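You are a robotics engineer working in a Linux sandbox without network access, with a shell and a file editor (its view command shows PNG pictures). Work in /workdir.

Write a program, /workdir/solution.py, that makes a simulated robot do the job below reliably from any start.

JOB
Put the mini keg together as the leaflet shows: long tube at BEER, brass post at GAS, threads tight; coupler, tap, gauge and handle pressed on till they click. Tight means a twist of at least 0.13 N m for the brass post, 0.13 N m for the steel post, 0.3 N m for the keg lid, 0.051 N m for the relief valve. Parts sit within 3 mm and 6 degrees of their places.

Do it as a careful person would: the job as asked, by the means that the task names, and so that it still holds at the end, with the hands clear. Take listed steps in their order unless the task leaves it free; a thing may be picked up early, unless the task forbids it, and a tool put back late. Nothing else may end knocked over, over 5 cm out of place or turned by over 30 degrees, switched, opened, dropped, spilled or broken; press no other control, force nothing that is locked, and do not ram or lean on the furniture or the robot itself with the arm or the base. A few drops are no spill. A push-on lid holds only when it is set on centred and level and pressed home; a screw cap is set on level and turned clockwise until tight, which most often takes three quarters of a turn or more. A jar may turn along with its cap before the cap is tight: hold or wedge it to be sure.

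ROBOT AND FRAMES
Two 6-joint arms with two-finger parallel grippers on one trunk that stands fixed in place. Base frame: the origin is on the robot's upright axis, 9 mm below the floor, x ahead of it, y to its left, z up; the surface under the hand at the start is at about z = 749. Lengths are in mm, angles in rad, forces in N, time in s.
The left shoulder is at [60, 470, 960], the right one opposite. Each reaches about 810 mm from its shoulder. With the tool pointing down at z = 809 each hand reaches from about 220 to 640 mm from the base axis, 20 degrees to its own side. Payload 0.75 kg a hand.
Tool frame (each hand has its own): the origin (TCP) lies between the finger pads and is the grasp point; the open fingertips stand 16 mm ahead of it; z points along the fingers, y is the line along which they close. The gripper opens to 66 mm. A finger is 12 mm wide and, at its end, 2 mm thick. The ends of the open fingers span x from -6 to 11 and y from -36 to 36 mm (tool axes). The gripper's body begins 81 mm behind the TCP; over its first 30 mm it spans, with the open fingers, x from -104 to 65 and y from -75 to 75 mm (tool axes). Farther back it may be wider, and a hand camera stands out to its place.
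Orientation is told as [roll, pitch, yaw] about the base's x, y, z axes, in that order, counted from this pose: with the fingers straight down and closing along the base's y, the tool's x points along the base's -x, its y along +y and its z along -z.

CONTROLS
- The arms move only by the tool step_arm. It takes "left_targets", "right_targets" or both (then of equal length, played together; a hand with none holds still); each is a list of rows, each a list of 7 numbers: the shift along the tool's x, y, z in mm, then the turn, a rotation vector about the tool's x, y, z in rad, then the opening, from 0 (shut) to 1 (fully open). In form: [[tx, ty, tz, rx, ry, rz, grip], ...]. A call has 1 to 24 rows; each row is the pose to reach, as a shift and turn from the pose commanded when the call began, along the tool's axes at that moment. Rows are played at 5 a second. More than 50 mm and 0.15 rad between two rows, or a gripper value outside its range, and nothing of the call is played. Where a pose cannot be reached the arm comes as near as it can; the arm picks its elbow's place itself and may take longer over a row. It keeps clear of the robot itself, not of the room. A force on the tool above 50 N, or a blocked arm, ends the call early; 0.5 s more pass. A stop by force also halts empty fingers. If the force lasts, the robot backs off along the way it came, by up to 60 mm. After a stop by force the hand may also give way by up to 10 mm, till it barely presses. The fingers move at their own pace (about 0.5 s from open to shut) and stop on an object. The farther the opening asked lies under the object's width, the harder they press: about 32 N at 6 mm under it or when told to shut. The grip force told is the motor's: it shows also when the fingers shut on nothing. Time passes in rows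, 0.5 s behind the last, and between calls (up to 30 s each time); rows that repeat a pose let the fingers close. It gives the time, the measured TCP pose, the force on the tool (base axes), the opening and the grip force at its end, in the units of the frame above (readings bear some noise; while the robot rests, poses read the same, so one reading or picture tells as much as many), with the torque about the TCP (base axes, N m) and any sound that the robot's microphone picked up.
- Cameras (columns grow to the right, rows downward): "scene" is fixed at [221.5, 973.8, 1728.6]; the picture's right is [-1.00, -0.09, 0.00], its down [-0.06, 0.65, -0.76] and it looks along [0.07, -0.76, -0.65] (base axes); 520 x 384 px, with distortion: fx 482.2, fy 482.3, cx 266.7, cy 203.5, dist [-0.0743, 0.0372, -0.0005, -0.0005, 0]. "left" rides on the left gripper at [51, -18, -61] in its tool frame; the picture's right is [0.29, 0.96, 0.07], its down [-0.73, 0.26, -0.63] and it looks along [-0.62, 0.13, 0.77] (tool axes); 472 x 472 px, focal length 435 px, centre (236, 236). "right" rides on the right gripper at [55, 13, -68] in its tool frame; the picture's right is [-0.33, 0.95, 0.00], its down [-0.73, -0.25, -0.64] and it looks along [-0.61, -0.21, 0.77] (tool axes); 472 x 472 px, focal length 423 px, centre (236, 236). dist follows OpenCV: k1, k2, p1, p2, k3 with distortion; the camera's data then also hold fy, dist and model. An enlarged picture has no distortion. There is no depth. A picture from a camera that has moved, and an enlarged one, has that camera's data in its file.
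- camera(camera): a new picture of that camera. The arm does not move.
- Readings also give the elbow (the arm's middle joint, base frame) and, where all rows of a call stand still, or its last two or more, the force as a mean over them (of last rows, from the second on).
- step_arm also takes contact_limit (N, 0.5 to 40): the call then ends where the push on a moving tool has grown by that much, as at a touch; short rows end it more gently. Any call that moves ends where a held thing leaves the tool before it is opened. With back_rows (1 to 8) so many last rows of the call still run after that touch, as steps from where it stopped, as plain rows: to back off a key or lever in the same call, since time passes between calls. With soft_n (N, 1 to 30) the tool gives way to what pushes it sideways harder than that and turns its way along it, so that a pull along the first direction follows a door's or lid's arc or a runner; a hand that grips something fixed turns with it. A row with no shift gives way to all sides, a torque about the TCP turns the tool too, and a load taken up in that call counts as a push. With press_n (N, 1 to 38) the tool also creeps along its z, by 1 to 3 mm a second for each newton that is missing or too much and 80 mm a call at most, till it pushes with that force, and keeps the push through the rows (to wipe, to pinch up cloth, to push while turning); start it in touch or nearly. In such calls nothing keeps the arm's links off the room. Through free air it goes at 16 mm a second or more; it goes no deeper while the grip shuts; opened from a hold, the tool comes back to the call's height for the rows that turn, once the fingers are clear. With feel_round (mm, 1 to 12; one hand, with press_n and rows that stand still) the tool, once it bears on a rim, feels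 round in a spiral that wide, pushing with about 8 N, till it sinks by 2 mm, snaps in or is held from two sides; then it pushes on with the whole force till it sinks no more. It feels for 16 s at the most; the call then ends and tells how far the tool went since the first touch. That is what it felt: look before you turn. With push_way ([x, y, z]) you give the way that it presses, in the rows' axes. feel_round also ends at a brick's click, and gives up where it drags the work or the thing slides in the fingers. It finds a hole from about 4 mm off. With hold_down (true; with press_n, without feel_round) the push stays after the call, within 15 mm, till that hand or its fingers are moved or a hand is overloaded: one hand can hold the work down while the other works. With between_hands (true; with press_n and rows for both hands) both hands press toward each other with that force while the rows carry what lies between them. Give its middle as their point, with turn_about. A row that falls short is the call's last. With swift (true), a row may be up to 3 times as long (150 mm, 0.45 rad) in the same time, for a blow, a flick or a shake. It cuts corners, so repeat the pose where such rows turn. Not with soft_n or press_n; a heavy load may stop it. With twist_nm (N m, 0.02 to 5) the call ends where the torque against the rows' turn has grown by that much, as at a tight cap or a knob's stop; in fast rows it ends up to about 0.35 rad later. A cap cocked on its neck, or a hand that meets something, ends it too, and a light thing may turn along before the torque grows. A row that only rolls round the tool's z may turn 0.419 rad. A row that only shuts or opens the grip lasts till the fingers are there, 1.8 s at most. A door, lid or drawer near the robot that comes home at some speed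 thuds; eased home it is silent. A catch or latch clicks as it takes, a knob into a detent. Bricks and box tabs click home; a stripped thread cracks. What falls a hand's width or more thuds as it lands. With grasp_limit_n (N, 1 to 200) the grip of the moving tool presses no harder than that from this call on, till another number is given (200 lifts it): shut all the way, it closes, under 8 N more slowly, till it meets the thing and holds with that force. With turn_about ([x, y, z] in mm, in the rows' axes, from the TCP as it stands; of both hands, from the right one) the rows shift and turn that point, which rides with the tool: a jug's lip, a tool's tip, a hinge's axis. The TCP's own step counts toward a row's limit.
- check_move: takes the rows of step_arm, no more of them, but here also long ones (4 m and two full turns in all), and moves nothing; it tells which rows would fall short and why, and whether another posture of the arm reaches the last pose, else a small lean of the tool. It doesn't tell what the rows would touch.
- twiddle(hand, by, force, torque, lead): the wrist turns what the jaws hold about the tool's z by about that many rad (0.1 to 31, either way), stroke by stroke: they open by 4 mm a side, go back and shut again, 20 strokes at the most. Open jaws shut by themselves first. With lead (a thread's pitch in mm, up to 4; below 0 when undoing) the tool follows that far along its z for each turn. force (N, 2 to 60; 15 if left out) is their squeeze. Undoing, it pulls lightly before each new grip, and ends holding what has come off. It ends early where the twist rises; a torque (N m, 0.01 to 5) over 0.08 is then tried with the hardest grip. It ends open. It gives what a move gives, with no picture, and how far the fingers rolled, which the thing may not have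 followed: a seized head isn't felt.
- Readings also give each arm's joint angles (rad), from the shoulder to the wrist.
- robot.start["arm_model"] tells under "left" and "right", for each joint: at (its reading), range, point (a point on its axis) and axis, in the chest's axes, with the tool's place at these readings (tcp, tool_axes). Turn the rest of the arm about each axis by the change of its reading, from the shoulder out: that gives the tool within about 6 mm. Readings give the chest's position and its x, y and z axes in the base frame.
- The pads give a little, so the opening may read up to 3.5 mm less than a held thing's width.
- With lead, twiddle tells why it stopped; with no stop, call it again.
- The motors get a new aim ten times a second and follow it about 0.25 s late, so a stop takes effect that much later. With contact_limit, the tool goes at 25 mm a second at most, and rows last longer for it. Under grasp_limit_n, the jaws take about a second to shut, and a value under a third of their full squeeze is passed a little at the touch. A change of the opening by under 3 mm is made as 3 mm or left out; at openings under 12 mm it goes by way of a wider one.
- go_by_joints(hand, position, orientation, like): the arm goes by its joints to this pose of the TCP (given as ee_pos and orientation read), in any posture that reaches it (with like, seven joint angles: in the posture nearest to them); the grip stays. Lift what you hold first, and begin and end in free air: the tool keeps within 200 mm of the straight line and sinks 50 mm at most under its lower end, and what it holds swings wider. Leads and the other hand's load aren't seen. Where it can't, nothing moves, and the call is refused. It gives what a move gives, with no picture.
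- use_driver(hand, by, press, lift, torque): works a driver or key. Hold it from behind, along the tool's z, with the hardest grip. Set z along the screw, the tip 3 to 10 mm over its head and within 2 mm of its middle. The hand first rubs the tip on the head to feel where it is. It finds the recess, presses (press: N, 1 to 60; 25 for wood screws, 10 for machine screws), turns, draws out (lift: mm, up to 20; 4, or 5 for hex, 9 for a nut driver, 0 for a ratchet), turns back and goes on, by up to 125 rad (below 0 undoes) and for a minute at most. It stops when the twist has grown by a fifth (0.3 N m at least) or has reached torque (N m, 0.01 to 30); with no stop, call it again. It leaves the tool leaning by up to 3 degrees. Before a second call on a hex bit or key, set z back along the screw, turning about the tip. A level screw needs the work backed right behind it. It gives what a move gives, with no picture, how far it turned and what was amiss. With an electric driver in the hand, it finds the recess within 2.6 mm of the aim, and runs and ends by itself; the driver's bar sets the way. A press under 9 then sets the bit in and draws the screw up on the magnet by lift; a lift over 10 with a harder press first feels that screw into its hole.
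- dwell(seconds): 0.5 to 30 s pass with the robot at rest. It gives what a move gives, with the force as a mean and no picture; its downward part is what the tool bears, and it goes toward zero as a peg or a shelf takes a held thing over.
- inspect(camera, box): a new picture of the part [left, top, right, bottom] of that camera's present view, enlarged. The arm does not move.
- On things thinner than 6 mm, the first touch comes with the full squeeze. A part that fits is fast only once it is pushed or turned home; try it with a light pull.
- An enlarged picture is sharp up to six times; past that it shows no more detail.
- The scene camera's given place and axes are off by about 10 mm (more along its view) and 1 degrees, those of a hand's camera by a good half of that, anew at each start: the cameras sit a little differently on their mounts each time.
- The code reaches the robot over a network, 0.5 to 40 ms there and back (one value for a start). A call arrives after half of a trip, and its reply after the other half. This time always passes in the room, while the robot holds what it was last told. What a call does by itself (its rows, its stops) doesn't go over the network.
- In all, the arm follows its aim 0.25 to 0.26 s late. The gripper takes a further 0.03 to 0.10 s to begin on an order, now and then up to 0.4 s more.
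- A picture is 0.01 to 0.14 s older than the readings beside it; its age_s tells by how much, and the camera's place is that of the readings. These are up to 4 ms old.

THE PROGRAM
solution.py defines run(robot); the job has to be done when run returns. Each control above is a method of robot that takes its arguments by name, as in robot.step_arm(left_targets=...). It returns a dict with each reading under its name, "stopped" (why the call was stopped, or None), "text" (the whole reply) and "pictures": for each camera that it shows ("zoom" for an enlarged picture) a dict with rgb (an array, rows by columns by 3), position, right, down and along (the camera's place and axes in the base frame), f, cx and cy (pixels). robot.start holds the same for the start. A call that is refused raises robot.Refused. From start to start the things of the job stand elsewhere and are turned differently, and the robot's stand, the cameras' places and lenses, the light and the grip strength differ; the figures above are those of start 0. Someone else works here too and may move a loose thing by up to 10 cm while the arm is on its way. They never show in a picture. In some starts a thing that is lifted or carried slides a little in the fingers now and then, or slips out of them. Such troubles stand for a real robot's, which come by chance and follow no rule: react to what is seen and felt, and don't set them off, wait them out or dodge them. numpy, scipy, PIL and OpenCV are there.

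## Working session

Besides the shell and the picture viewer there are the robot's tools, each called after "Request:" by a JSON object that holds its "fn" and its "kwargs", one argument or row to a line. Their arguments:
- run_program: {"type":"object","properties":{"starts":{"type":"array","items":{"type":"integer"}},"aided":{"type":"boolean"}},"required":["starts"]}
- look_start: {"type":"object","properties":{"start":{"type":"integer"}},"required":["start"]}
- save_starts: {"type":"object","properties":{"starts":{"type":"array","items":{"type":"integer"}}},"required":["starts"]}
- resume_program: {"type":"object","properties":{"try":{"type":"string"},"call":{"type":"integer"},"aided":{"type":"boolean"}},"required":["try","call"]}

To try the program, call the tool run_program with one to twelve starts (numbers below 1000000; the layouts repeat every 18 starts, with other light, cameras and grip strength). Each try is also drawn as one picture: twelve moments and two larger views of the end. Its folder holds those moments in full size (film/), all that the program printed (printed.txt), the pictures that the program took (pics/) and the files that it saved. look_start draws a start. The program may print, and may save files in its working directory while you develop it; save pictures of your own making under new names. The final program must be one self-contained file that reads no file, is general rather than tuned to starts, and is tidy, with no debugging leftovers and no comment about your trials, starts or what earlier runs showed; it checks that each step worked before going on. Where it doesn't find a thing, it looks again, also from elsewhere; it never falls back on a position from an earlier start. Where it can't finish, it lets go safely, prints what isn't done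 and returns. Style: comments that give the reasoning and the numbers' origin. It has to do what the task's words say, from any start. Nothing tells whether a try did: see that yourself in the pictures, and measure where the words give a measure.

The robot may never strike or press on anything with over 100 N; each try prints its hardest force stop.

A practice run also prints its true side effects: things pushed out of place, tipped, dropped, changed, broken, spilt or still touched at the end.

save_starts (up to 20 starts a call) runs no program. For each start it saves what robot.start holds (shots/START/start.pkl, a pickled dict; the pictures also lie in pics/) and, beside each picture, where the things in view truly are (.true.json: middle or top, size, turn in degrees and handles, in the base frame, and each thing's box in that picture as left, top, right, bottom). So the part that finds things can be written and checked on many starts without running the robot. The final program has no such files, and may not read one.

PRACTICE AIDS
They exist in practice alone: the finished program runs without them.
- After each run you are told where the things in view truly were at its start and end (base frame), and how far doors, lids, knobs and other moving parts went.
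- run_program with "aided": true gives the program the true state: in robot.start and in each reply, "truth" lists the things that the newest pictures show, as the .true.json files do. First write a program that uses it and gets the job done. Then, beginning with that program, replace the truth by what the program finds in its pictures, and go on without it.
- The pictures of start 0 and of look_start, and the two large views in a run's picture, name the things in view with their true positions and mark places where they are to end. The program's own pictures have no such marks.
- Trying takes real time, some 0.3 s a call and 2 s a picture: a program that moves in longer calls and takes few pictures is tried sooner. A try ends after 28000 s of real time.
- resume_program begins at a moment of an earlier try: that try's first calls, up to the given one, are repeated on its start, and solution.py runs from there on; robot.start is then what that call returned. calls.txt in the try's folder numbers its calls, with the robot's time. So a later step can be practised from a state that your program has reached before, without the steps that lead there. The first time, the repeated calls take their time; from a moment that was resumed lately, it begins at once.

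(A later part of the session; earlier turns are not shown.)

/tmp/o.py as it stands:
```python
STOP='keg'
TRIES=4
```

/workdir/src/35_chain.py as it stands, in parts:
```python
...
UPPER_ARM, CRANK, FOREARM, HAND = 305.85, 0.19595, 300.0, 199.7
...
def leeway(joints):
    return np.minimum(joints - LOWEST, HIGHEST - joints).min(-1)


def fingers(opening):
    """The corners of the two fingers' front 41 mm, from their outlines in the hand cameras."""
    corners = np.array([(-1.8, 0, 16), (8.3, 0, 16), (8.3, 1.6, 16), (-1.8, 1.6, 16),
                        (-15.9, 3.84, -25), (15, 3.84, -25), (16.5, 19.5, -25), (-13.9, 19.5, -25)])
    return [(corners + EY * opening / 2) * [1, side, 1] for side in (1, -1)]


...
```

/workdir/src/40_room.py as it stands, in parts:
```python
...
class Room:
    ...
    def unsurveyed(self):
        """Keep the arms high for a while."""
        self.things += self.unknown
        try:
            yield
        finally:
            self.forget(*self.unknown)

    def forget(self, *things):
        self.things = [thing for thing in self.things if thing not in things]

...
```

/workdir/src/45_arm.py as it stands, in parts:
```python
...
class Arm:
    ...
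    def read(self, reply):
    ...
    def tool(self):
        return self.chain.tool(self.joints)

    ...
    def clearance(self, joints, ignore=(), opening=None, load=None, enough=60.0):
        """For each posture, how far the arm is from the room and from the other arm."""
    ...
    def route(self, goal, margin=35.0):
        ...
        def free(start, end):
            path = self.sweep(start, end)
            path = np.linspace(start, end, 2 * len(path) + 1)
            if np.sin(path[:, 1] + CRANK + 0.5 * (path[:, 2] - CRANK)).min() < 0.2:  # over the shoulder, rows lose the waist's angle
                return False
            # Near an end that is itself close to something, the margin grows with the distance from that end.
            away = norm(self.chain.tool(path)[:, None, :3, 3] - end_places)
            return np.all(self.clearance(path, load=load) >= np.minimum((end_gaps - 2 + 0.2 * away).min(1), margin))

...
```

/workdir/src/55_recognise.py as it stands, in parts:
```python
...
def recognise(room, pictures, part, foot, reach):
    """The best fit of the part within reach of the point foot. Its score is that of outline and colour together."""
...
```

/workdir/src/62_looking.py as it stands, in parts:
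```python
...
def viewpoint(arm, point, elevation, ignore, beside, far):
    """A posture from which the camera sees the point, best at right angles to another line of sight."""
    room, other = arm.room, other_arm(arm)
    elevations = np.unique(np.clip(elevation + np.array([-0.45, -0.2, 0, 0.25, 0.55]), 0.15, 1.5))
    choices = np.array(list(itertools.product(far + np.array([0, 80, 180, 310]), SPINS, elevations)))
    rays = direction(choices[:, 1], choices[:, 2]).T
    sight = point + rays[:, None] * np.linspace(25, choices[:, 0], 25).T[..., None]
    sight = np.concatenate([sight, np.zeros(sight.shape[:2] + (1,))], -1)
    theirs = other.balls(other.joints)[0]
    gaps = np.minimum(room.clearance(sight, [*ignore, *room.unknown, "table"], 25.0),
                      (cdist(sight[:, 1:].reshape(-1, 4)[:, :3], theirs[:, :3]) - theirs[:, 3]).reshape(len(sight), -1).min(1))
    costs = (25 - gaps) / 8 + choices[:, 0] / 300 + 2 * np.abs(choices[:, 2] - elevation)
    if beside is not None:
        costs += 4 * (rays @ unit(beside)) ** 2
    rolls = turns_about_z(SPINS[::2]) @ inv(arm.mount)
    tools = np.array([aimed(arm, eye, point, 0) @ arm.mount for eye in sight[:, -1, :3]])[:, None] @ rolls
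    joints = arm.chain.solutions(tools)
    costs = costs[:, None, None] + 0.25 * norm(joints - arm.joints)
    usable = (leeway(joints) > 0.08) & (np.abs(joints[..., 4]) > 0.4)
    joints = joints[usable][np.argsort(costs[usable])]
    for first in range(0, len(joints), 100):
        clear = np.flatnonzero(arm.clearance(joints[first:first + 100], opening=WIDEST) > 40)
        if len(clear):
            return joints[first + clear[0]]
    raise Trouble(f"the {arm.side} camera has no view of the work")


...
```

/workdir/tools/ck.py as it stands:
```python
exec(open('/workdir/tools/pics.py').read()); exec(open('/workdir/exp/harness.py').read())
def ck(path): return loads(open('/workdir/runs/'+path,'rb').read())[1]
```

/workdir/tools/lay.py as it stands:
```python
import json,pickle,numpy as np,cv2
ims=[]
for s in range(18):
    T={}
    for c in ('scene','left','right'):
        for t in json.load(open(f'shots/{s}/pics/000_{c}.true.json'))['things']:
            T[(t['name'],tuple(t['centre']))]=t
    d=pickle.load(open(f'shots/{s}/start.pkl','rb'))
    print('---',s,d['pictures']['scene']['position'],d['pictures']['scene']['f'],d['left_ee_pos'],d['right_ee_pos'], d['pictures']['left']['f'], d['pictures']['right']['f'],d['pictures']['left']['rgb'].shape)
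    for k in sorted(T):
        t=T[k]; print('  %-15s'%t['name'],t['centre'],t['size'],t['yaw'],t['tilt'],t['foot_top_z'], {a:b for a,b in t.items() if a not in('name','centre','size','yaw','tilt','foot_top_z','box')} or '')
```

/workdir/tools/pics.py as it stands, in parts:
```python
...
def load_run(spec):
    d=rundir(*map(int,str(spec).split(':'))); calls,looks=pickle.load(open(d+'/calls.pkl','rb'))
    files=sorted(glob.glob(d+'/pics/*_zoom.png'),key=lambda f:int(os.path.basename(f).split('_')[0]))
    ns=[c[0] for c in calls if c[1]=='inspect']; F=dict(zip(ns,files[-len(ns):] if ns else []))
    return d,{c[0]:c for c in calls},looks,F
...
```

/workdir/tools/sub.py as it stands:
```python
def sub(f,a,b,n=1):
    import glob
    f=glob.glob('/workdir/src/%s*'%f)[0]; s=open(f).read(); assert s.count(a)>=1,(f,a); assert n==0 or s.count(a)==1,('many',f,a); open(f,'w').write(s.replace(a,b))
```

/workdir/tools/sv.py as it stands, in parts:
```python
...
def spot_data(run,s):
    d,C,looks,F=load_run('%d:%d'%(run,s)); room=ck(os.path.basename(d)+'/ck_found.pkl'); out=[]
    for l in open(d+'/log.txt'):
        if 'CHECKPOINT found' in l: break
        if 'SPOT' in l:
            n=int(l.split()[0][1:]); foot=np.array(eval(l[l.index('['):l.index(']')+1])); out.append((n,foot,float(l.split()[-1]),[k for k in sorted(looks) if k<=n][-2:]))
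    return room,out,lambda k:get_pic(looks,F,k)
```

```bash
cd /workdir && cat src/55_recognise.py src/57_survey.py; python3 tools/fnd.py 037 2>&1 | tail -40
```

```text
# ---------------------------------------------------------------------------
# Telling which part lies at a spot, and how.
# ---------------------------------------------------------------------------
LIKELY, SURE = 0.27, 0.38


def sample(image, pixels):
    index = np.clip(np.round(pixels), 0, np.array(image.shape[1::-1]) - 1).astype(int)
    return image[index[..., 1], index[..., 0]]


def hue(logs):
    """Red against green and green against blue, which light and shade leave alone."""
    return -np.diff(logs, axis=-1)


def ramp(value, start, end):
    return np.clip((value - start) / (end - start), 0, 1)


def colour_match(pictures, part, T, others):
    """The share of the part's visible surface that has its colour."""
    pick = slice(None, None, len(part.skin) // 300 + 1)
    points, normals, names = part.skin[pick] + 0.2 * part.normals[pick], part.normals[pick], part.colours[pick]
    matches, weights = [], []
    for picture in pictures:
        eye, pixels = apply(inv(T), picture.eye), picture.project(apply(T, points))
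        logs = sample(picture.logs, pixels)
        red, yellow = hue(logs).T
        facing = (unit(eye - points) * normals).sum(1)
        # A surface that mirrors the ceiling is lighter than one that mirrors the table, and only there is steel plain.
        mirrored = (2 * facing[:, None] * normals - unit(eye - points)) @ T[2, :3]
        light = logs[:, 1] - np.median(picture.logs[::8, ::8, 1]) - 0.45 * mirrored
        plain = ramp(np.hypot(red, yellow) + 0.1 * mirrored, 0.42, 0.24)
        likeness = {"red": ramp(red, 0.4, 0.65), "blue": ramp(-red - yellow, 0.3, 0.55), "wood": ramp(red, 0.22, 0.34),
                    "brass": ramp(yellow, 0.2, 0.48) * ramp(red, 0.7, 0.5), "steel": plain, "white": plain * ramp(light, -0.3, 0),
                    "grey": plain * ramp(light, -0.6, 0), "black": plain * ramp(light, 0.1, -0.5)}
        telling = (facing > 0.3) & (names != "hole") & ((names != "steel") | (mirrored > 0.1)) & picture.shows(pixels)
        telling[telling] = unhidden(points[telling], eye, part.shape) & unhidden(apply(T, points[telling]), picture.eye, others)
        for name in set(names[telling]):
            matches.append(likeness[name][telling & (names == name)].mean())
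            weights.append(np.sum(telling & (names == name)) ** 0.5)  # so a small patch of another colour still counts
    return np.average(matches, weights=weights) if matches else 0.0


def resting_places(room, part, foot, reach):
    """The part's resting poses near the point foot, each with the heights that it may have there."""
    tops = {0.0}
    for holder in room.holders:
        tops |= {block.corners[0, 2] for block in holder.shape
                 if isinstance(block, Block) and block.distance(apply(inv(holder.T), foot)) < reach}
    for rest in part.rests:
        upright = rest[2, 2] > 0.99
        heights = set() if upright and part.name in TOPPLY else set(tops)
        if upright and part.name in RACKED and max(tops) > 25:
            heights.add(RACKED[part.name] * room.scale)
        turn = 2 * np.pi if part.name in POINTED or abs(rest[2, 2]) < 0.99 else 1.0 if "post" in part.name else 0.01
        for yaw in np.arange(0, turn, min(0.25, 11 / part.length)) if heights else ():
            yield pose(rz(yaw), foot) @ rest, sorted(heights)


def recognise(room, pictures, part, foot, reach):
    """The best fit of the part within reach of the point foot. Its score is that of outline and colour together."""
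    others = room.solids(foot, [part])
    cells = [int(np.clip(2.2 / picture.mm_per_pixel(foot), 3, 9)) for picture in pictures]
    steps = np.linspace(-reach, reach, int(reach * 1.5))
    offsets = np.array(list(itertools.product(steps, steps, [0])))
    starts = []
    for T, heights in resting_places(room, part, foot, reach):
        T, shifts = shifted(T, EZ * heights[0]), np.vstack([offsets + EZ * (height - heights[0]) for height in heights])
        middle, total = apply(T, part.middle), 0
        for picture, cell in zip(pictures, cells):
            slides = (picture.project(middle + shifts) - picture.project(middle)) / cell
            far = int(min(np.abs(slides).max() + 1, FARTHEST_SLIDE))
            total = total + sample(slide_scores(picture, part.shape, T, far, (), cell), slides + far) / len(pictures)
        starts.append((total.max(), shifted(T, shifts[total.argmax()])))
    starts = sorted(starts, key=lambda start: -start[0])[:10]
    starts = [(score * (0.3 + 0.7 * colour_match(pictures, part, T, others)), T) for score, T in starts]
    best = Fit(part.T)
    for score, T in sorted(starts, key=lambda start: -start[0])[:3]:
        if score > 0.2:
            fit = fit_outline(pictures, part.shape, T, spread([5, 5, 0.7], [0.03, 0.03, 0.2]), others, (7, 5, 3, 2, 1.3, 1, 1))
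            fit.parts = score, fit.score, colour_match(pictures, part, fit.T, others)
            fit.score *= (0.3 + 0.7 * colour_match(pictures, part, fit.T, others)) * ramp(fit.count, 15, 68)  # little in view tells little
            # The rack's brown sides and edges can pass for a part that would lie inside it.
            upper = apply(fit.T, part.skin[part.skin[:, 2] > (0.7 * part.length if fit.T[2, 2] > 0.9 else 0)][::10])
            if all(holder.shape[0].distance(apply(inv(holder.T), upper)).min() > -3 for holder in room.holders):
                best = max(best, fit, key=lambda fit: fit.score)
    return best


def spot_keg(room, picture):
    """The best fit of the keg anywhere in a picture: first the round body, then the heading, by the yellow ring."""
    body, top = room.keg.shape[:1], room.keg.place[2]
    level = spread([30, 30, 30], [0.04, 0.04, 0.15])
    starts = []
    for place in picture.on_level(list(itertools.product(*np.outer(picture.size, np.linspace(0.1, 0.9, 5)))), top):
        for score, shift in slide(picture, body, at(*place), 70, cell=7):
            starts.append((score, at(*picture.on_level(picture.project(place) + shift, top))))
    around = spins(EZ, np.arange(12) * np.pi / 6)[..., 0]
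    ring = (around * 15.2 - PORT * EX) * room.scale
    yellow = hue(picture.logs)[..., 1] * picture.free
    best = Fit(room.keg.T)
    for _, T in sorted(starts, key=lambda start: -start[0])[:4]:
        T = fit_outline([picture], body, T, level, (), (12, 9, 6, 4, 3, 2, 1.3)).T
        T = max((T @ pose(rz(yaw)) for yaw in np.arange(0, 2 * np.pi, 0.03)),
                key=lambda turned: sample(yellow, picture.project(apply(turned, ring))).mean())
        fit = fit_outline([picture], room.keg.shape, T, level)
        rings = [np.percentile(sample(yellow, picture.project(apply(fit.T, ring * side))), 70) for side in (1, -1)]
        if rings[0] > rings[1] + 0.3 and fit.count > 100:
            best = max(best, fit, key=lambda fit: fit.score)
    return best
# ---------------------------------------------------------------------------
# The survey: a map of the table from a dozen views, on which all that is not
# bare wood stands out.
# ---------------------------------------------------------------------------
CELL = 4.0
GRID = np.stack(np.meshgrid(np.arange(150, 900, CELL), np.arange(-800, 800, CELL), 0.0, indexing="ij"), -1)[:, :, 0]


def on_grid(image, points):
    index = np.clip(np.round((points[..., :2] - GRID[0, 0, :2]) / CELL), 0, np.array(GRID.shape[:2]) - 1).astype(int)
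    return image[index[..., 0], index[..., 1]]


def distance_to(mask):
    return CELL * ndimage.distance_transform_edt(~mask)


def bare_wood(picture, wood):
    """The pixels that show the table: the largest smooth patch of its hue, and patches of just that colour."""
    logs = picture.logs
    slope = np.sqrt((picture.slopes[0] ** 2 + picture.slopes[1] ** 2).sum(2))
    smooth = (slope < 2.2 + 2 * np.median(slope)) & (norm(hue(logs) - wood) < 0.03 + 0.5 * norm(wood)) & (picture.free > 0)
    labels, count = ndimage.label(ndimage.binary_opening(smooth, iterations=2))
    areas = np.bincount(labels.ravel())
    patches = sorted((k for k in range(1, count + 1) if areas[k] > 600), key=lambda k: -areas[k])
    colours = [np.median(logs[labels == k], 0) for k in patches]
    return np.isin(labels, [k for k, colour in zip(patches, colours) if np.abs(colour - colours[0]).max() < 0.12 or areas[k] > 3e4])


class Backdrop:
    """What ends the bare table on the far side, the leaflet or the wall, as an obstacle 300 mm high.

    The leaflet leans back by 30 degrees; 24 are granted, counted from the nearest foot within 60 mm.
    """

    extent = np.inf

    def __init__(self, behind):
        x = GRID[..., :1]
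        foot = ndimage.minimum_filter1d(np.where(behind, x[..., 0], x.max()).min(0), int(120 / CELL))
        z = np.arange(0, 400, 2 * CELL)
        solid = behind[..., None] & (x > foot[:, None] + 0.45 * z) & (z < 300)
        self.field = ndimage.distance_transform_edt(~solid[::2, ::2]).astype(np.float32) * 2 * CELL - CELL

    def distance(self, points):
        index = np.clip(np.round((points - GRID[0, 0]) / (2 * CELL)), 0, np.array(self.field.shape) - 1).astype(int)
        return self.field[index[..., 0], index[..., 1], index[..., 2]]


class TableMap:
    def __init__(self, room, pictures):
        self.room, self.pictures = room, pictures
        middle = GRID[(np.abs(GRID[..., 0] - 400) < 150) & (np.abs(GRID[..., 1]) < 450)]  # table, however the robot stands
        hues = {}
        for picture in pictures:
            picture.cover(apply(room.keg.T, room.keg.shape[0].surface(8.0)[0]))  # its wall mirrors the wood
            pixels = picture.project(middle + EZ * room.table)
            hues.setdefault(picture.f, []).append(hue(sample(picture.logs, pixels[picture.shows(pixels)])))
        self.woods = [bare_wood(picture, np.median(np.vstack(hues[picture.f]), 0)) for picture in pictures]
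        bare = (self.level(4)[0] > 0) & (GRID[..., 0] > STAND)
        self.by_keg = norm((GRID - room.keg.place)[..., :2]) < KEG_RADIUS * room.scale + 10
        covered = ~bare & ~self.by_keg
        side = int(110 / CELL)  # nothing of the job but the keg is that broad
        broad = ndimage.maximum_filter(ndimage.minimum_filter(covered, side, mode="nearest"), side, mode="nearest")
        broad = ndimage.binary_dilation(broad, iterations=8, mask=covered)
        self.behind = np.maximum.accumulate(broad & (GRID[..., 0] > 450), axis=0)
        labels, top = ndimage.label(ndimage.binary_opening(bare, iterations=3))[0], np.zeros(bare.shape, np.uint8)
        if not labels.any():
            raise Trouble("the table is not seen")
        largest = labels == 1 + np.bincount(labels.ravel())[1:].argmax()
        cv2.fillConvexPoly(top, cv2.convexHull(np.argwhere(largest)[:, ::-1].astype(np.int32)), 1)
        self.top = (top > 0) & ~self.behind

    def level(self, height, backing=None):
        """At that height: how many views see through to bare wood, and how many there are against the backing."""
        bare, looks = 0, 0
        for picture, wood in zip(self.pictures, self.woods):
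            pixels = picture.project(GRID + EZ * (self.room.table + height))
            shown = picture.shows(pixels)
            if backing is not None:
                shown &= on_grid(backing, picture.on_level(pixels, self.room.table))
            bare, looks = bare + (shown & sample(wood, pixels)), looks + shown
        return bare, looks

    def lacks(self, part):
        """Whether most views see bare wood where the part should be. Of a tube, only the flange stands out."""
        point = apply(part.T, EZ * part.length) if "tube" in part.name else part.centre
        bare, looks = (on_grid(counts, point) for counts in self.level(point[2] - self.room.table))
        return bare > 0.6 * looks and part.name != "seal"

    def find_holder(self, holder):
        """Fit the rack or the board where the map has a patch of its size. Gives whether it is there."""
        room, found = self.room, []
        half = holder.shape[0].corners[0, :2]
        window = np.moveaxis(np.mgrid[-36:37, -36:37], 0, -1) * CELL
        bare, looks = self.level(holder.shape[0].corners[0, 2])
        covered = np.float32(ramp(bare / np.maximum(looks, 1), 0.8, 0.2) * (self.top & ~self.by_keg))
        for yaw in np.arange(0, np.pi, 0.06):
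            outside = (np.abs(window @ rz(yaw)[:2, :2]) - half).max(-1)
            inner, outer = outside < 0, (outside > 6) & (outside < 16)
            match = cv2.filter2D(covered, -1, inner / inner.sum() - 0.5 * outer / outer.sum())
            peaks = (match == ndimage.maximum_filter(match, 31)) & (match > 0.5)
            found += [(value, yaw, point + EZ * room.table) for value, point in zip(match[peaks], GRID[peaks])]
        fits = [Fit(holder.T)]
        while found and len(fits) < 8:
            _, yaw, point = max(found, key=lambda peak: peak[0])
            found = [peak for peak in found if norm(peak[2] - point) > 40]
            near = sorted(self.pictures, key=lambda picture: norm(picture.project(point) - picture.centre))[:4]
            fit = locate(near, holder.shape[:1], pose(rz(yaw), point), 15, spread([10, 10, 0.3], [0.002, 0.002, 0.1]))
            fits += [fit_outline(near, holder.shape, fit.T @ pose(rz(turn)), spread([2, 2, 0.3], [0.002, 0.002, 0.02]), (), (2, 1.3, 1))
                     for turn in (0, np.pi)]
        best = max(fits, key=lambda fit: fit.score)
        log("holder", holder.name, np.array([fit.score for fit in fits]), best.T[:3, 3], heading(best.T[:3, 0]))
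        holder.T = best.T
        return best.score > 0.5

    def spots(self):
        """Points on the table near all that the known things don't account for, the likeliest parts first."""
        room, inside = self.room, distance_to(~self.top)
        for picture, holder in itertools.product(self.pictures, room.holders):
            picture.cover(apply(holder.T, holder.shape[0].corners))
        weight = np.zeros(inside.shape)
        # The heights of a lying tube, of the other lying parts and of the flange of a standing short tube.
        for height, views in ((4, 1), (14, 1), (44, 2)):
            bare, looks = self.level(height * room.scale, inside > 8)
            weight += (bare == 0) * np.clip(looks - views + 1, 0, 2) + 0.3 * (bare == 1) * (looks > 2)  # one view may err
        weight *= np.clip((inside - 10) / 40, 0, 1) * ~self.by_keg * (GRID[..., 0] < 840)  # no hand reaches farther
        for thing in room.things:
            if isinstance(thing, Part) and thing not in room.fitted:
                weight[cdist(GRID[..., :2].reshape(-1, 2), apply(thing.T, thing.balls[::4, :3])[:, :2]).min(1).reshape(weight.shape) < 16] = 0
        spots = []
        while len(spots) < 40:
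            near = ndimage.gaussian_filter(weight, 12 / CELL)
            if near.max() < 0.04:
                break
            spots.append(GRID[np.unravel_index(near.argmax(), near.shape)] + EZ * room.table)
            weight[norm((GRID - spots[-1])[..., :2]) < 42] = 0
        return spots
10 spots 85 weak [('long tube', (0.242, '141', '[0.201 0.898 0.   ]'))] false [(0.436, 'long tube', '550', '156.426 '), (0.328, 'brass post', '189', '302.412 '), (0.313, 'steel post', '185', '270.728 ')] []
11 spots 23 weak [('long tube', None)] false [(0.524, 'long tube', '231', '147.433 '), (0.409, 'steel post', '176', '294.587 '), (0.374, 'short tube', '231', '161.703 ')] []
12 spots 54 weak [('long tube', (0.272, '305', '[0.207 0.935 0.   ]'))] false [(0.347, 'steel post', '170', '283.971 '), (0.327, 'steel post', '156', '282.248 '), (0.303, 'brass post', '182', '259.237 ')] []
13 spots 153 weak [('long tube', None), ('handle', (0.265, '449', '[0.234 0.499 0.329]'))] false [(0.45, 'long tube', '304', '45.332 '), (0.434, 'long tube', '326', '139.173 '), (0.352, 'long tube', '148', '136.518 ')] []
14 spots 8 weak [('short tube', None), ('long tube', None), ('brass post', None), ('coupler', None), ('steel post', None), ('tap', None), ('valve', None), ('gauge', None), ('handle', None)] false [(0.182, 'short tube', '124', '217.187 '), (0.171, 'short tube', '132', '275.749 '), (0.162, 'long tube', '146', '128.132 ')] ['#161 306 TROUBLE the right arm has no free way', '#161 306 TROUBLE the right arm has no free way', '#161 306 TROUBLE the right arm has no free way', '#161 306 TROUBLE the right arm has no free way']
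15 spots 76 weak [('long tube', None), ('lid', None), ('handle', (0.403, '161', '[0.437 0.419 0.946]'))] false [(0.309, 'brass post', '167', '331.509 '), (0.299, 'steel post', '171', '296.63 '), (0.272, 'tap', '155', '336.946 ')] []
16 spots 101 weak [('long tube', None)] false [(0.325, 'steel post', '168', '283.126 '), (0.294, 'brass post', '172', '291.47 '), (0.286, 'long tube', '568', '138.762 ')] []
17 spots 34 weak [('long tube', (0.262, '134', '[0.201 0.916 0.   ]')), ('seal', (0.385, '140', '[0.645 0.548 0.574]')), ('gauge', (0.411, '156', '[0.742 0.44  0.904]'))] false [(0.368, 'long tube', '246', '100.7 '), (0.328, 'brass post', '174', '298.057 '), (0.28, 'coupler', '160', '339.732 ')] []
3 spots 75 weak [('long tube', None)] false [(0.299, 'brass post', '180', '311.657 '), (0.246, 'coupler', '155', '371.323 '), (0.225, 'steel post', '168', '355.831 ')] []
5 spots 21 weak [('long tube', None)] false [(0.497, 'long tube', '221', '68.741 '), (0.354, 'short tube', '221', '87.939 '), (0.313, 'steel post', '176', '269.903 ')] []
```

```bash
cd /workdir && cat tools/L tools/ck2.py tools/plan.py tools/bank.py; for s in 3 5 10 11 12 13 14 15 16 17; do echo == $s; grep -h "TROUBLE\|CHECKPOINT\| cal " runs/037_start$s/log.txt | cut -c1-170; done
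```

```text
#!/bin/bash
# L RUN START FROM TO
awk -v a=$3 -v b=$4 '{n=substr($1,2)+0} n>=a&&n<=b' /workdir/runs/$1_start$2/log.txt | sed -E 's/  */ /g; s/\[ /[/g; s/ \]/]/g; s/^(#[0-9]+) [0-9]+/\1/; s/([0-9]+\.[0-9]{2})[0-9]+/\1/g' | cut -c1-150
exec(open('/workdir/tools/ck.py').read())
import time
log=lambda *a:print(*[round(float(x),2) if isinstance(x,(float,np.floating)) else x for x in a])
def fresh(path):
    room=ck(path)
    room.parts[:2]=sorted(room.parts[:2],key=lambda p:p.name)
    for i,old in enumerate(room.parts):
        new=Part(SEATS[i],room.scale); new.T=old.T; old.__dict__=new.__dict__
    return room
def at_call(run,cp,n):
    """room as believed at picture call n"""
    room=fresh('%s/ck_%s.pkl'%(run,cp)); a,b=run.split('_start'); d,C,looks,F=load_run(a+':'+b)
    r=[c[3] for k,c in sorted(C.items()) if k<=n and 'left_ee_pos' in c[3]][-1]
    for arm in room.arms: arm.held=None; arm.read(r)
    left=list(room.parts); room.forget(*room.parts)
    for name,T,h in looks[n]['things']:
        if name=='keg': room.keg.T=T
        p=next((p for p in left if p.name==name),None)
        if p:
            left.remove(p); p.T=T; p.in_hand=None; room.things.append(p)
            if h: arm=min(room.arms,key=lambda a:norm(a.tool[:3,3]-p.centre)); arm.held=p; p.in_hand=inv(arm.tool)@T
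    return room,(lambda *ns:[get_pic(looks,F,k) for k in ns])
def why(room,p,k=3):
    g=Grasps(room,p); T=p.T@g.poses
    for arm in room.arms:
        c,J=reach_costs(arm,T,opening_for(g.widths),LIFT,room.things+['table']); ok=np.flatnonzero(np.isfinite(c)); print(arm.side,len(ok),sorted(set(np.degrees(np.arccos(-g.poses[ok,2,2])).round().tolist())))
        if len(ok):
            b=arm.balls(J[ok],opening_for(g.widths[ok])); b[...,3]+=np.where(b[...,3]>0,6,0)
            G={t if t=='table' else t.name:room.clearance(b,[o for o in room.things+['table'] if o is not t]) for t in room.things+['table'] if t is not p}
            m=np.min(list(G.values()),0)
            for i in np.argsort(-m)[:k]: print('   ',c[ok[i]].round(1),np.degrees(np.arccos(-g.poses[ok[i],2,2])).round(),apply(g.poses[ok[i]],PINCH).round(),{n:float(v[i].round(1)) for n,v in G.items() if v[i]<8})
            c2,_=reach_costs(arm,T,opening_for(g.widths),LIFT,[p]); print('  free',np.isfinite(c2).sum())
exec(open('/workdir/tools/ck2.py').read())
for d in sum([sorted(glob.glob('/workdir/runs/%s*/ck_found.pkl'%a)) for a in sys.argv[1:]],[]):
    run=d.split('/')[-2]
    room=fresh(run+'/ck_found.pkl'); l=log; log=lambda *a:0
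    T,way,c=keg_stand(room,[]); room.move_keg(T); room.forget(*way); out=[]; t=time.time()
    for p in room.parts:
        seat=p.seat; turns = wrap(SPINS) if p.name in POINTED else [0]
        if p not in way and p in room.things:
            try:
                m=Move(room,p,[(room.seat_pose(seat, seat.loose) @ pose(rz(turn)), 0.3 * abs(turn) + 0.5 * (abs(turn) > 0.1)) for turn in turns],(seat.entry - seat.loose) * room.scale+18,[])
                out.append('%s%.1f%s'%(m.arm.side[0],m.cost,'' if m.final else '*'))
            except Trouble as e: out.append('NONE')
        else: out.append('-'); room.things.append(p)
        p.T=room.seat_pose(seat,seat.home); room.fitted.append(p)
    print(run[9:],T[:2,3].round(),round(c,1),round(float(stand_costs(room,T)),1),' '.join(out),round(time.time()-t)); log=l
#!/usr/bin/env python3
"""bank.py RUN ... : keep ck_cal/ck_found of these runs for BANK='found' builds"""
import sys,glob,pickle,shutil,os,re
for run in sys.argv[1:]:
    for d in glob.glob('/workdir/runs/%s*'%run):
        s=d.split('start')[1]; st=pickle.load(open('/workdir/shots/%s/start.pkl'%s,'rb'))
        for n in('cal','found'):
            if os.path.exists(d+'/ck_%s.pkl'%n): shutil.copy(d+'/ck_%s.pkl'%n,'/workdir/bank/%.0f_%.0f_%s.pkl'%(*st['left_ee_pos'][:2],n))
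== 3
#88 151 cal 1.125 747.47 [533.5    11.333 909.016] 0.652 [13, 13]
#89 152 CHECKPOINT cal 89
#531 1051 CHECKPOINT found 531
#800 1508 CHECKPOINT keg 800
== 5
#91 164 cal 1.097 737.015 [315.722 146.566 894.575] 1.373 [12, 13]
#92 165 CHECKPOINT cal 92
#222 462 CHECKPOINT found 222
#224 463 CHECKPOINT keg 224
== 10
#98 175 cal 1.09 732.195 [549.904  39.213 888.7  ] 0.676 [13, 13]
#99 176 CHECKPOINT cal 99
#551 1142 CHECKPOINT found 551
#645 1282 CHECKPOINT keg 645
== 11
#88 154 cal 1.026 730.025 [484.095 -32.372 877.339] 0.776 [13, 13]
#89 155 CHECKPOINT cal 89
#232 488 CHECKPOINT found 232
#252 510 CHECKPOINT keg 252
== 12
#86 148 cal 1.04 736.365 [382.286 -99.791 885.669] 0.853 [13, 13]
#87 149 CHECKPOINT cal 87
#395 788 CHECKPOINT found 395
#417 808 CHECKPOINT keg 417
== 13
#90 153 cal 1.01 738.849 [498.319 -18.451 883.824] 0.633 [13, 13]
#91 154 CHECKPOINT cal 91
#901 1821 CHECKPOINT found 901
#1228 2407 CHECKPOINT keg 1228
== 14
#92 164 cal 1.137 731.516 [469.373  -2.11  894.729] 0.649 [13, 13]
#93 165 CHECKPOINT cal 93
#161 306 TROUBLE the right arm has no free way 
#161 306 TROUBLE the right arm has no free way 
#161 306 TROUBLE the right arm has no free way 
#161 306 TROUBLE the right arm has no free way 
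== 15
#85 158 cal 1.079 734.258 [473.748  62.703 889.181] 0.626 [13, 13]
#86 159 CHECKPOINT cal 86
#522 1065 CHECKPOINT found 522
#736 1428 CHECKPOINT keg 736
== 16
#90 144 cal 1.016 739.05 [441.594 -87.281 884.946] 0.698 [13, 13]
#91 145 CHECKPOINT cal 91
#637 1238 CHECKPOINT found 637
#694 1313 CHECKPOINT keg 694
== 17
#91 157 cal 1.026 733.76 [488.293 -54.757 881.112] 0.772 [13, 13]
#92 158 CHECKPOINT cal 92
#276 566 CHECKPOINT found 276
#327 628 CHECKPOINT keg 327
```

```bash
cd /workdir && cat tools/fnd.py; for s in 3 5 10 11 12 13 15 16 17; do echo == $s; grep -h "found long\|found short" runs/037_start$s/log.txt | cut -c1-170; python3 - <<E
import json,glob
for f in glob.glob('shots/$s/pics/*scene*.true.json')+glob.glob('shots/$s/*scene*.true.json'):
    d=json.load(open(f))
    d=d.get('things',d) if isinstance(d,dict) else d
    it=d.items() if isinstance(d,dict) else [(t.get('name'),[t]) for t in d]
    for n,ts in it:
        if 'tube' in str(n):
            for t in ts: print('   ',n,t.get('centre'),t.get('tilt'))
E
done
```

```text
import sys,re,glob,pickle,numpy as np
L=pickle.load(open('/workdir/exp/lay.pkl','rb'))
TN={'short gas tube':'short tube','long dip tube':'long tube','poppet':'poppet','brass post':'brass post','steel post':'steel post','lid seal':'seal','keg lid':'lid','relief valve':'valve','gas coupler':'coupler','beer tap':'tap','pressure gauge':'gauge','tap handle':'handle'}
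for d in sorted(sum([glob.glob('/workdir/runs/%03d_start*'%int(a)) for a in sys.argv[1:]],[])):
    s=int(d.split('start')[1]); U=[(TN[t['name']],np.array(t['centre'])) for t in L[s%18] if t['name'] in TN]; true={}; false=[]; n=0; tr=[]
    for l in open(d+'/log.txt'):
        if 'CHECKPOINT found' in l: break
        n+='SPOT' in l
        if 'TROUBLE' in l: tr.append(l.strip()[:90])
        m=re.match(r'#(\d+) \d+     (\D+) ([\d.]+) (\[.*?\]) ([\d.]+ )?\[(.*)\]',l)
        if m:
            p=np.array(m[6].split(),float); sc=float(m[3]); k=[i for i,(a,c) in enumerate(U) if a==m[2] and np.linalg.norm(c-p)<22]
            if k: true[k[0]]=max(true.get(k[0],(0,)),(sc,m[1],m[4]))
            else: false.append((sc,m[2],m[1],m[5]))
    print(s,'spots',n,'weak',[(a,true.get(i)) for i,(a,c) in enumerate(U) if true.get(i,(0,))[0]<.42],'false',sorted(false)[::-1][:3],tr)
== 3
#260 552 found short tube 0.548 [609.072 237.751 774.194] [0.001 0.015 1.   ]
    short gas tube [607.0, 233.0, 774.0] 0
    long dip tube [530.0, 340.0, 833.0] 0
    tube rack [525.0, 250.0, 765.0] 0
== 5
#221 459 found long tube 0.497 [638.664 341.26  742.845] [-1.     0.     0.021]
#221 459 found short tube 0.716 [299.509 417.717 761.745] [0.017 0.015 1.   ]
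    short gas tube [305.0, 414.0, 761.0] 0
    long dip tube [630.0, 409.0, 819.0] 0
== 10
#330 706 found short tube 0.788 [651.44  259.314 756.757] [0.003 0.002 1.   ]
#550 1140 found long tube 0.436 [856.958 529.093 734.09 ] [-1.     0.    -0.002]
    short gas tube [654.0, 258.0, 756.0] 0
    long dip tube [434.0, 428.0, 814.0] 0
== 11
#231 485 found long tube 0.524 [ 621.608 -381.032  742.549] [-1.    -0.    -0.008]
#231 485 found short tube 0.595 [426.191 230.512 753.402] [-0.011  0.008  1.   ]
    short gas tube [420.0, 235.0, 754.0] 0
    long dip tube [674.0, 333.0, 808.0] 0
== 12
#261 536 found short tube 0.741 [554.268 211.385 760.141] [0.008 0.009 1.   ]
#394 787 found long tube 0.272 [438.937 294.523 815.235] [ 0.001 -0.004  1.   ]
    short gas tube [558.0, 210.0, 759.0] 0
    long dip tube [443.0, 293.0, 814.0] 0
    tube rack [457.0, 210.0, 751.0] 0
== 13
#369 808 found long tube 0.45 [582.543 231.192 743.569] [-1.    -0.     0.013]
#369 808 found short tube 0.701 [561.37  360.866 762.115] [ 0.006 -0.002  1.   ]
    short gas tube [559.0, 367.0, 761.0] 0
    long dip tube [537.0, 299.0, 815.0] 0
    tube rack [544.0, 217.0, 753.0] 0
== 15
#259 566 found short tube 0.679 [633.137 315.164 758.274] [0.004 0.009 1.   ]
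    short gas tube [631.0, 314.0, 759.0] 0
    long dip tube [513.0, 424.0, 816.0] 0
    tube rack [513.0, 337.0, 750.0] 0
== 16
#271 547 found short tube 0.767 [624.089 138.806 762.437] [ 0.001 -0.002  1.   ]
#636 1236 found long tube 0.286 [ 721.499 -191.398  744.327] [-1.     0.     0.019]
    short gas tube [624.0, 132.0, 762.0] 0
    long dip tube [481.0, 325.0, 816.0] 0
    tube rack [484.0, 243.0, 754.0] 0
== 17
#275 562 found long tube 0.368 [409.615 216.174 740.685] [-0.999  0.     0.039]
#275 562 found short tube 0.715 [453.527 258.196 757.855] [-0.007 -0.025  1.   ]
    short gas tube [453.0, 254.0, 757.0] 0
    long dip tube [336.0, 295.0, 811.0] 0
    tube rack [369.0, 218.0, 748.0] 0
```

```bash
cd /workdir && grep -h "    long tube" runs/034_start0/log.txt runs/034_start1/log.txt | sort -k5 -n -r | head -6 | cut -c1-170; grep -h "examine long" runs/03[56]*/log.txt | cut -c1-170; cat tools/sv.py | head -70; cat tools/ck.py
```

```text
#287 594     long tube 0.738 [0.701 0.738 1.   ] 138.155 [467.029 197.706 825.45 ]
#130 234     long tube 0.719 [0.742 0.735 0.969] 141.627 [567.556 108.57  822.728]
#228 488     long tube 0.368 [0.311 0.486 0.651] 135.688 [610.438  27.372 773.387]
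#200 411     long tube 0.253 [0.213 0.458 0.362] 135.767 [474.646  84.468 752.965]
#187 380     long tube 0.246 [0.297 0.292 0.772] 68.883 [607.957  52.155 746.023]
#214 452     long tube 0.237 [0.263 0.358 0.516] 131.686 [615.902 -45.888 776.191]
#264 439 examine long tube 0.851 [0.652 0.851 1.   ] [ 0.04  -1.656  0.489] [-0.001 -0.006  1.   ]
exec(open('/workdir/tools/ck.py').read()); exec(open('/workdir/exp/lay.py').read())
def survey_data(run,s,tag='SURVEY'):
    d,C,looks,F=load_run('%d:%d'%(run,s)); room=ck(os.path.basename(d)+'/ck_survey.pkl')
    ns=[int(l.split()[0][1:]) for l in open(d+'/log.txt') if tag in l]
    room.things=[t for t in room.things if t.name not in('clutter','back')]
    return room,[get_pic(looks,F,n) for n in ns]
def log(*a): print(*[round(float(x),3) if isinstance(x,(float,np.floating)) else x for x in a])
TN={'short gas tube':'short tube','long dip tube':'long tube','poppet':'poppet','brass post':'brass post','steel post':'steel post','lid seal':'seal','keg lid':'lid','relief valve':'valve','gas coupler':'coupler','beer tap':'tap','pressure gauge':'gauge','tap handle':'handle'}
def show_map(M,spots,s,room):
    im=np.zeros(GRID.shape[:2]+(3,),np.uint8); im[M.top]=60; im[M.behind]=(90,40,40)
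    im[(M.level(4)[0]==0)&M.top]=255
    im=cv2.resize(im,None,fx=4/3,fy=4/3,interpolation=cv2.INTER_NEAREST); px=lambda p:(int((p[1]+800)/3),int((p[0]-150)/3))
    for p in spots: cv2.circle(im,px(p),9,(0,255,255),1)
    return im[::-1,::-1]
def survey2(run,s):
    d,C,looks,F=load_run('%d:%d'%(run,s)); room=ck(os.path.basename(d)+'/ck_cal.pkl')
    n=[int(l.split()[0][1:]) for l in open(d+'/log.txt') if 'holder rack' in l][0]
    return room,[get_pic(looks,F,k) for k in sorted(looks) if k<=n][-12:]
def spot_data(run,s):
    d,C,looks,F=load_run('%d:%d'%(run,s)); room=ck(os.path.basename(d)+'/ck_found.pkl'); out=[]
    for l in open(d+'/log.txt'):
        if 'CHECKPOINT found' in l: break
        if 'SPOT' in l:
            n=int(l.split()[0][1:]); foot=np.array(eval(l[l.index('['):l.index(']')+1])); out.append((n,foot,float(l.split()[-1]),[k for k in sorted(looks) if k<=n][-2:]))
    return room,out,lambda k:get_pic(looks,F,k)
exec(open('/workdir/tools/pics.py').read()); exec(open('/workdir/exp/harness.py').read())
def ck(path): return loads(open('/workdir/runs/'+path,'rb').read())[1]
```

```bash
cd /workdir
python3 - <<'E'
exec(open('tools/sub.py').read())
sub('55','''    matches, weights = [], []
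''','''    matches, weights = [0.8], [0.3]  # the benefit of the doubt, for a standing steel tube that only mirrors the table
''')
sub('55','''    return np.average(matches, weights=weights) if matches else 0.0''','''    return np.average(matches, weights=weights)''')
E
cat > /tmp/t.py <<'E'
exec(open('/workdir/tools/sv.py').read())
for s in map(int,sys.argv[1:]):
    room,out,G=spot_data(37,s)
    p=next(p for p in room.parts if p.name=='long tube')
    room.forget(*room.parts)
    res=[]
    for n,foot,reach,ks in out[:4]:
        f=recognise(room,[G(k) for k in ks],p,foot,reach); res.append((round(f.score,2),np.round(getattr(f,'parts',0),2).tolist(),f.T[2,2].round(1)))
    print(s,res)
E
(python3 /tmp/t.py 3 5 10 11 12 & python3 /tmp/t.py 13 15 16 17; wait) 2>&1 | sed 's/np.float64//g'; tools/L 037 14 150 165
```

```text
13 [((0.68), [0.5, 0.79, 0.8], (1.0)), ((0.13), [0.28, 0.16, 0.8], (1.0)), (0.0, 0, (0.0)), (0.0, 0, (0.0))]
15 [((0.58), [0.46, 0.85, 0.8], (1.0)), ((0.13), [0.24, 0.19, 0.8], (1.0)), ((0.06), [0.22, 0.09, 0.8], (1.0)), (0.0, 0, (1.0))]
16 [((0.67), [0.45, 0.83, 0.8], (1.0)), (0.0, 0, (0.0)), (0.0, 0, (0.0)), (0.0, 0, (0.0))]
17 [(0.0, 0, (0.0)), (0.0, 0, (0.0)), (0.0, 0, (0.0)), ((0.75), [0.58, 0.92, 0.8], (1.0))]
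3 [((0.57), [0.49, 0.85, 0.8], (1.0)), (0.0, 0, (1.0)), ((0.09), [0.22, 0.13, 0.8], (1.0)), (0.0, 0, (1.0))]
5 [(0.0, 0, (0.0)), (0.0, 0, (0.0)), (0.0, 0, (0.0)), ((0.61), [0.47, 0.86, 0.8], (1.0))]
10 [(0.0, 0, (-0.0)), (0.0, 0, (-0.0)), (0.0, 0, (-0.0)), ((0.69), [0.57, 0.9, 0.8], (1.0))]
11 [((0.61), [0.43, 0.76, 0.8], (1.0)), (0.0, 0, (-0.0)), (0.0, 0, (-0.0)), (0.0, 0, (-0.0))]
12 [(0.0, 0, (1.0)), (0.0, 0, (1.0)), (0.0, 0, (1.0)), ((0.76), [0.59, 0.91, 0.8], (1.0))]
#150 SPOT [599.6, -374.0, 730.6] 36
#157 SPOT [366.0, 436.0, 731.5] 30
#157 lid 0.45 [0.81 0.45 0.98] 553.57 [366.33 435.70 745.64]
#161 found poppet 0.73 [522.85 265.92 772.83] [0.00 -0.00 1.]
#161 found poppet 0.70 [512.95 207.61 772.98] [-0.00 0. 1.]
#161 found seal 0.51 [603.00 -223.30 754.18] [-0.00 0.00 1.]
#161 found lid 0.45 [366.33 435.70 745.64] [-0.01 -0.04 0.99]
#161 TROUBLE the right arm has no free way 
#161 TROUBLE the right arm has no free way 
#161 TROUBLE the right arm has no free way 
#161 TROUBLE the right arm has no free way 
```

```bash
cd /workdir && sed -n '150,163p' runs/037_start14/calls.txt | cut -c1-220; cat > /tmp/t.py <<'E'
exec(open('/workdir/tools/ck2.py').read())
room=ck('037_start14/ck_cal.pkl'); d,C,looks,F=load_run('37:14')
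for k in sorted(C):
    if k>=145 and 'left_ee_pos' in C[k][3]:
        for a in room.arms: a.read(C[k][3])
        print(k,C[k][1],[a.joints.round(2) for a in room.arms],C[k][3]['stopped'])
a=room.arms[1]; j=a.joints
print(np.sin(j[1]+CRANK+0.5*(j[2]-CRANK)), a.tool[:3,3], leeway(j))
with room.unsurveyed(): print(a.clearance(j))
E
python3 /tmp/t.py
```

```text
150 277.0 s inspect
151 285.4 s step_arm
152 286.7 s step_arm
153 288.7 s step_arm
154 288.7 s inspect
155 294.1 s step_arm
156 295.0 s step_arm
157 295.0 s inspect
158 303.1 s step_arm
159 303.9 s step_arm
160 306.0 s step_arm
161 306.0 s inspect
145 step_arm [array([-0.15, -0.55,  1.99, -0.  ,  1.31, -0.  ]), array([ 0.94,  0.5 ,  0.9 , -0.54,  1.37,  2.7 ])] None
147 step_arm [array([-0.15, -0.55,  1.99, -0.  ,  1.31, -0.  ]), array([ 0.84,  0.26,  1.29, -0.52,  1.2 ,  2.68])] None
149 step_arm [array([-0.15, -0.55,  1.99, -0.  ,  1.31, -0.  ]), array([-0.64,  0.2 ,  1.53,  0.95,  1.17,  2.27])] None
151 step_arm [array([-0.15, -0.55,  1.99, -0.  ,  1.31, -0.  ]), array([ 0.03, -0.44,  1.92,  0.14,  1.29,  0.34])] None
152 step_arm [array([-0.15, -0.55,  1.99, -0.  ,  1.31, -0.  ]), array([ 0.15, -0.55,  1.99,  0.  ,  1.3 ,  0.  ])] None
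153 step_arm [array([-0.14, -0.45,  2.09, -0.05,  1.64,  0.02]), array([ 0.15, -0.55,  1.99, -0.  ,  1.31,  0.  ])] None
155 step_arm [array([ 0.73,  0.56,  0.95, -0.84,  1.9 , -2.12]), array([ 0.15, -0.55,  1.99, -0.  ,  1.31,  0.  ])] None
156 step_arm [array([ 0.73,  0.57,  0.94, -0.85,  1.91, -2.13]), array([ 0.15, -0.55,  1.99, -0.  ,  1.31,  0.  ])] None
158 step_arm [array([-0.11, -0.5 ,  1.95, -0.04,  1.33, -0.09]), array([ 0.15, -0.55,  1.99, -0.  ,  1.31,  0.  ])] None
159 step_arm [array([-0.15, -0.55,  2.  , -0.  ,  1.3 , -0.  ]), array([ 0.15, -0.55,  1.99, -0.  ,  1.31,  0.  ])] None
160 step_arm [array([-0.15, -0.55,  2.  , -0.  ,  1.3 ,  0.  ]), array([-0.07, -1.02,  2.23,  0.23,  1.85, -0.23])] None
0.1915165522793762 [ 130.229 -430.896 1078.814] 0.3009673142378442
[60.]
```

```bash
cd /workdir && python3 - <<'E'
exec(open('tools/sub.py').read())
sub('35','''def fingers(opening):''','''def outreach(joints):
    """The sine of the wrist's lean from right over the shoulder. Near zero, rows lose the waist's angle."""
    return np.sin(joints[..., 1] + (joints[..., 2] + CRANK) / 2)


def fingers(opening):''')
sub('45','''            if np.sin(path[:, 1] + CRANK + 0.5 * (path[:, 2] - CRANK)).min() < 0.2:  # over the shoulder, rows lose the waist's angle
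''','''            if outreach(path).min() < min(0.2, outreach(ends).min() - 0.01):
''')
sub('62','''(np.abs(joints[..., 4]) > 0.4)
''','''(np.abs(joints[..., 4]) > 0.4) & (outreach(joints) > 0.25)
''')
E
cat exp/harness.py; cat tools/build.py; echo "TRIES=5" > /tmp/o.py; python3 tools/build.py exp/job.py /tmp/o.py
```

```text
# ===== DEV HARNESS =====
import pickle, io, time, base64, sys, zlib
np.set_printoptions(precision=3,suppress=True,linewidth=220)
_LOGF=None; SPY=None
def log(*a):
    global _LOGF
    if SPY is None: return
    if _LOGF is None: _LOGF=open('log.txt','w',buffering=1)
    print('#%d %.0f'%(SPY.n,SPY.clock),*[round(float(x),3) if isinstance(x,(float,np.floating)) else x for x in a],file=_LOGF)
class Spy:
    def __init__(s,robot,n=0):
        s.r=robot; s.start=robot.start; s.Refused=robot.Refused; s.n=n; s.calls=[]; s.truth={}; s.clock=robot.start.get('clock',0); s.note(robot.start); s.looks={}
    def note(s,r):
        k={}
        for t in r.get('truth') or []: k.setdefault(t['name'],[]).append(t)
        s.truth.update(k)
    def __getattr__(s,name):
        f=getattr(s.r,name)
        def call(**k):
            s.n+=1
            r=f(**k); s.note(r); s.clock=r.get('clock',s.clock)
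            s.calls.append((s.n,name,k,{a:(b if a!='pictures' else {c:{x:y for x,y in p.items() if x!='rgb'} for c,p in b.items()}) for a,b in r.items()}))
            known=('stopped','text','clock','truth','pictures','taken')
            ex={a:b for a,b in r.items() if a not in known and not a.startswith(('left_','right_','chest')) and 'joints allow' not in a}
            if r['stopped'] or (ex and name not in('inspect','check_move','camera')): log('  >>',name,r['stopped'],ex)
            return r
        return call
class _P(pickle.Pickler):
    def persistent_id(s,o):
        if isinstance(o,Spy): return 'SPY'
        if isinstance(o,type) and globals().get(o.__name__) is o and o.__module__==Spy.__module__: return o.__name__
        if isinstance(o,np.ndarray) and o.size>100000 and o.dtype==np.uint8: return 'BIG'
class _U(pickle.Unpickler):
    def persistent_load(s,i): return np.zeros((472,472,3),np.uint8) if i=='BIG' else globals()[i]
def dumps(o):
    b=io.BytesIO(); _P(b,4).dump(o); return zlib.compress(b.getvalue())
def loads(b): return _U(io.BytesIO(zlib.decompress(b))).load()
def checkpoint(name,state):
    SPY.dwell(seconds=0.5)
    open('ck_%s.pkl'%name.replace(' ','_'),'wb').write(dumps((SPY.n,state,SPY.truth))); log('CHECKPOINT',name,SPY.n)
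_look=Arm.look
def _spy_look(s,*a,**k):
    p=_look(s,*a,**k); p.number=SPY.n
    SPY.looks[SPY.n]=dict(side=s.side,camera=p.camera,f=p.f,centre=p.centre,tool=s.tool,joints=s.joints,width=s.width,scale=s.room.scale,table=s.room.table,things=[(t.name,t.T,t.in_hand is not None) for t in s.room.things])
    return p
Arm.look=_spy_look
RESUME=None; BANK=None
def run(robot):
    global SPY
    SPY=Spy(robot); state=None; t0=time.process_time(); w0=time.time()
    if RESUME:
        SPY.n,state,tr=loads(base64.b64decode(RESUME)); SPY.truth={**tr,**SPY.truth}
    elif BANK:
        key='%.0f_%.0f'%tuple(robot.start['left_ee_pos'][:2])
        _,state,tr=loads(open('/workdir/bank/%s_%s.pkl'%(key,BANK),'rb').read()); SPY.truth={**tr,**SPY.truth}
        for arm in state.arms:
            arm.read(robot.start); arm.way=np.zeros(6); arm.command=arm.joints-arm.lag(arm.joints,arm.way); arm.opening=arm.width
        state.parts[:2]=sorted(state.parts[:2],key=lambda p:p.name)
        for i,old in enumerate(state.parts):
            new=Part(SEATS[i],state.scale); new.T=old.T; old.__dict__=new.__dict__
    try: main(SPY,state)
    finally:
        pickle.dump((SPY.calls,SPY.looks),open('calls.pkl','wb')); print('calls',SPY.n,'clock',SPY.clock,'cpu %.0f'%(time.process_time()-t0),'wall %.0f'%(time.time()-w0))
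#!/usr/bin/env python3
"""build.py exp/eN.py [checkpoint file] -> dev solution.py"""
import sys,glob,base64
s='\n\n'.join(open(f).read() for f in sorted(glob.glob('/workdir/src/*.py')))+'\n\n'+open('/workdir/exp/harness.py').read()
for a in sys.argv[1:]:
    s+='\nRESUME=%r\n'%base64.b64encode(open(a,'rb').read()) if a.endswith('.pkl') else '\n'+open(a).read()
compile(s,'solution.py','exec'); open('/workdir/solution.py','w').write(s)
```

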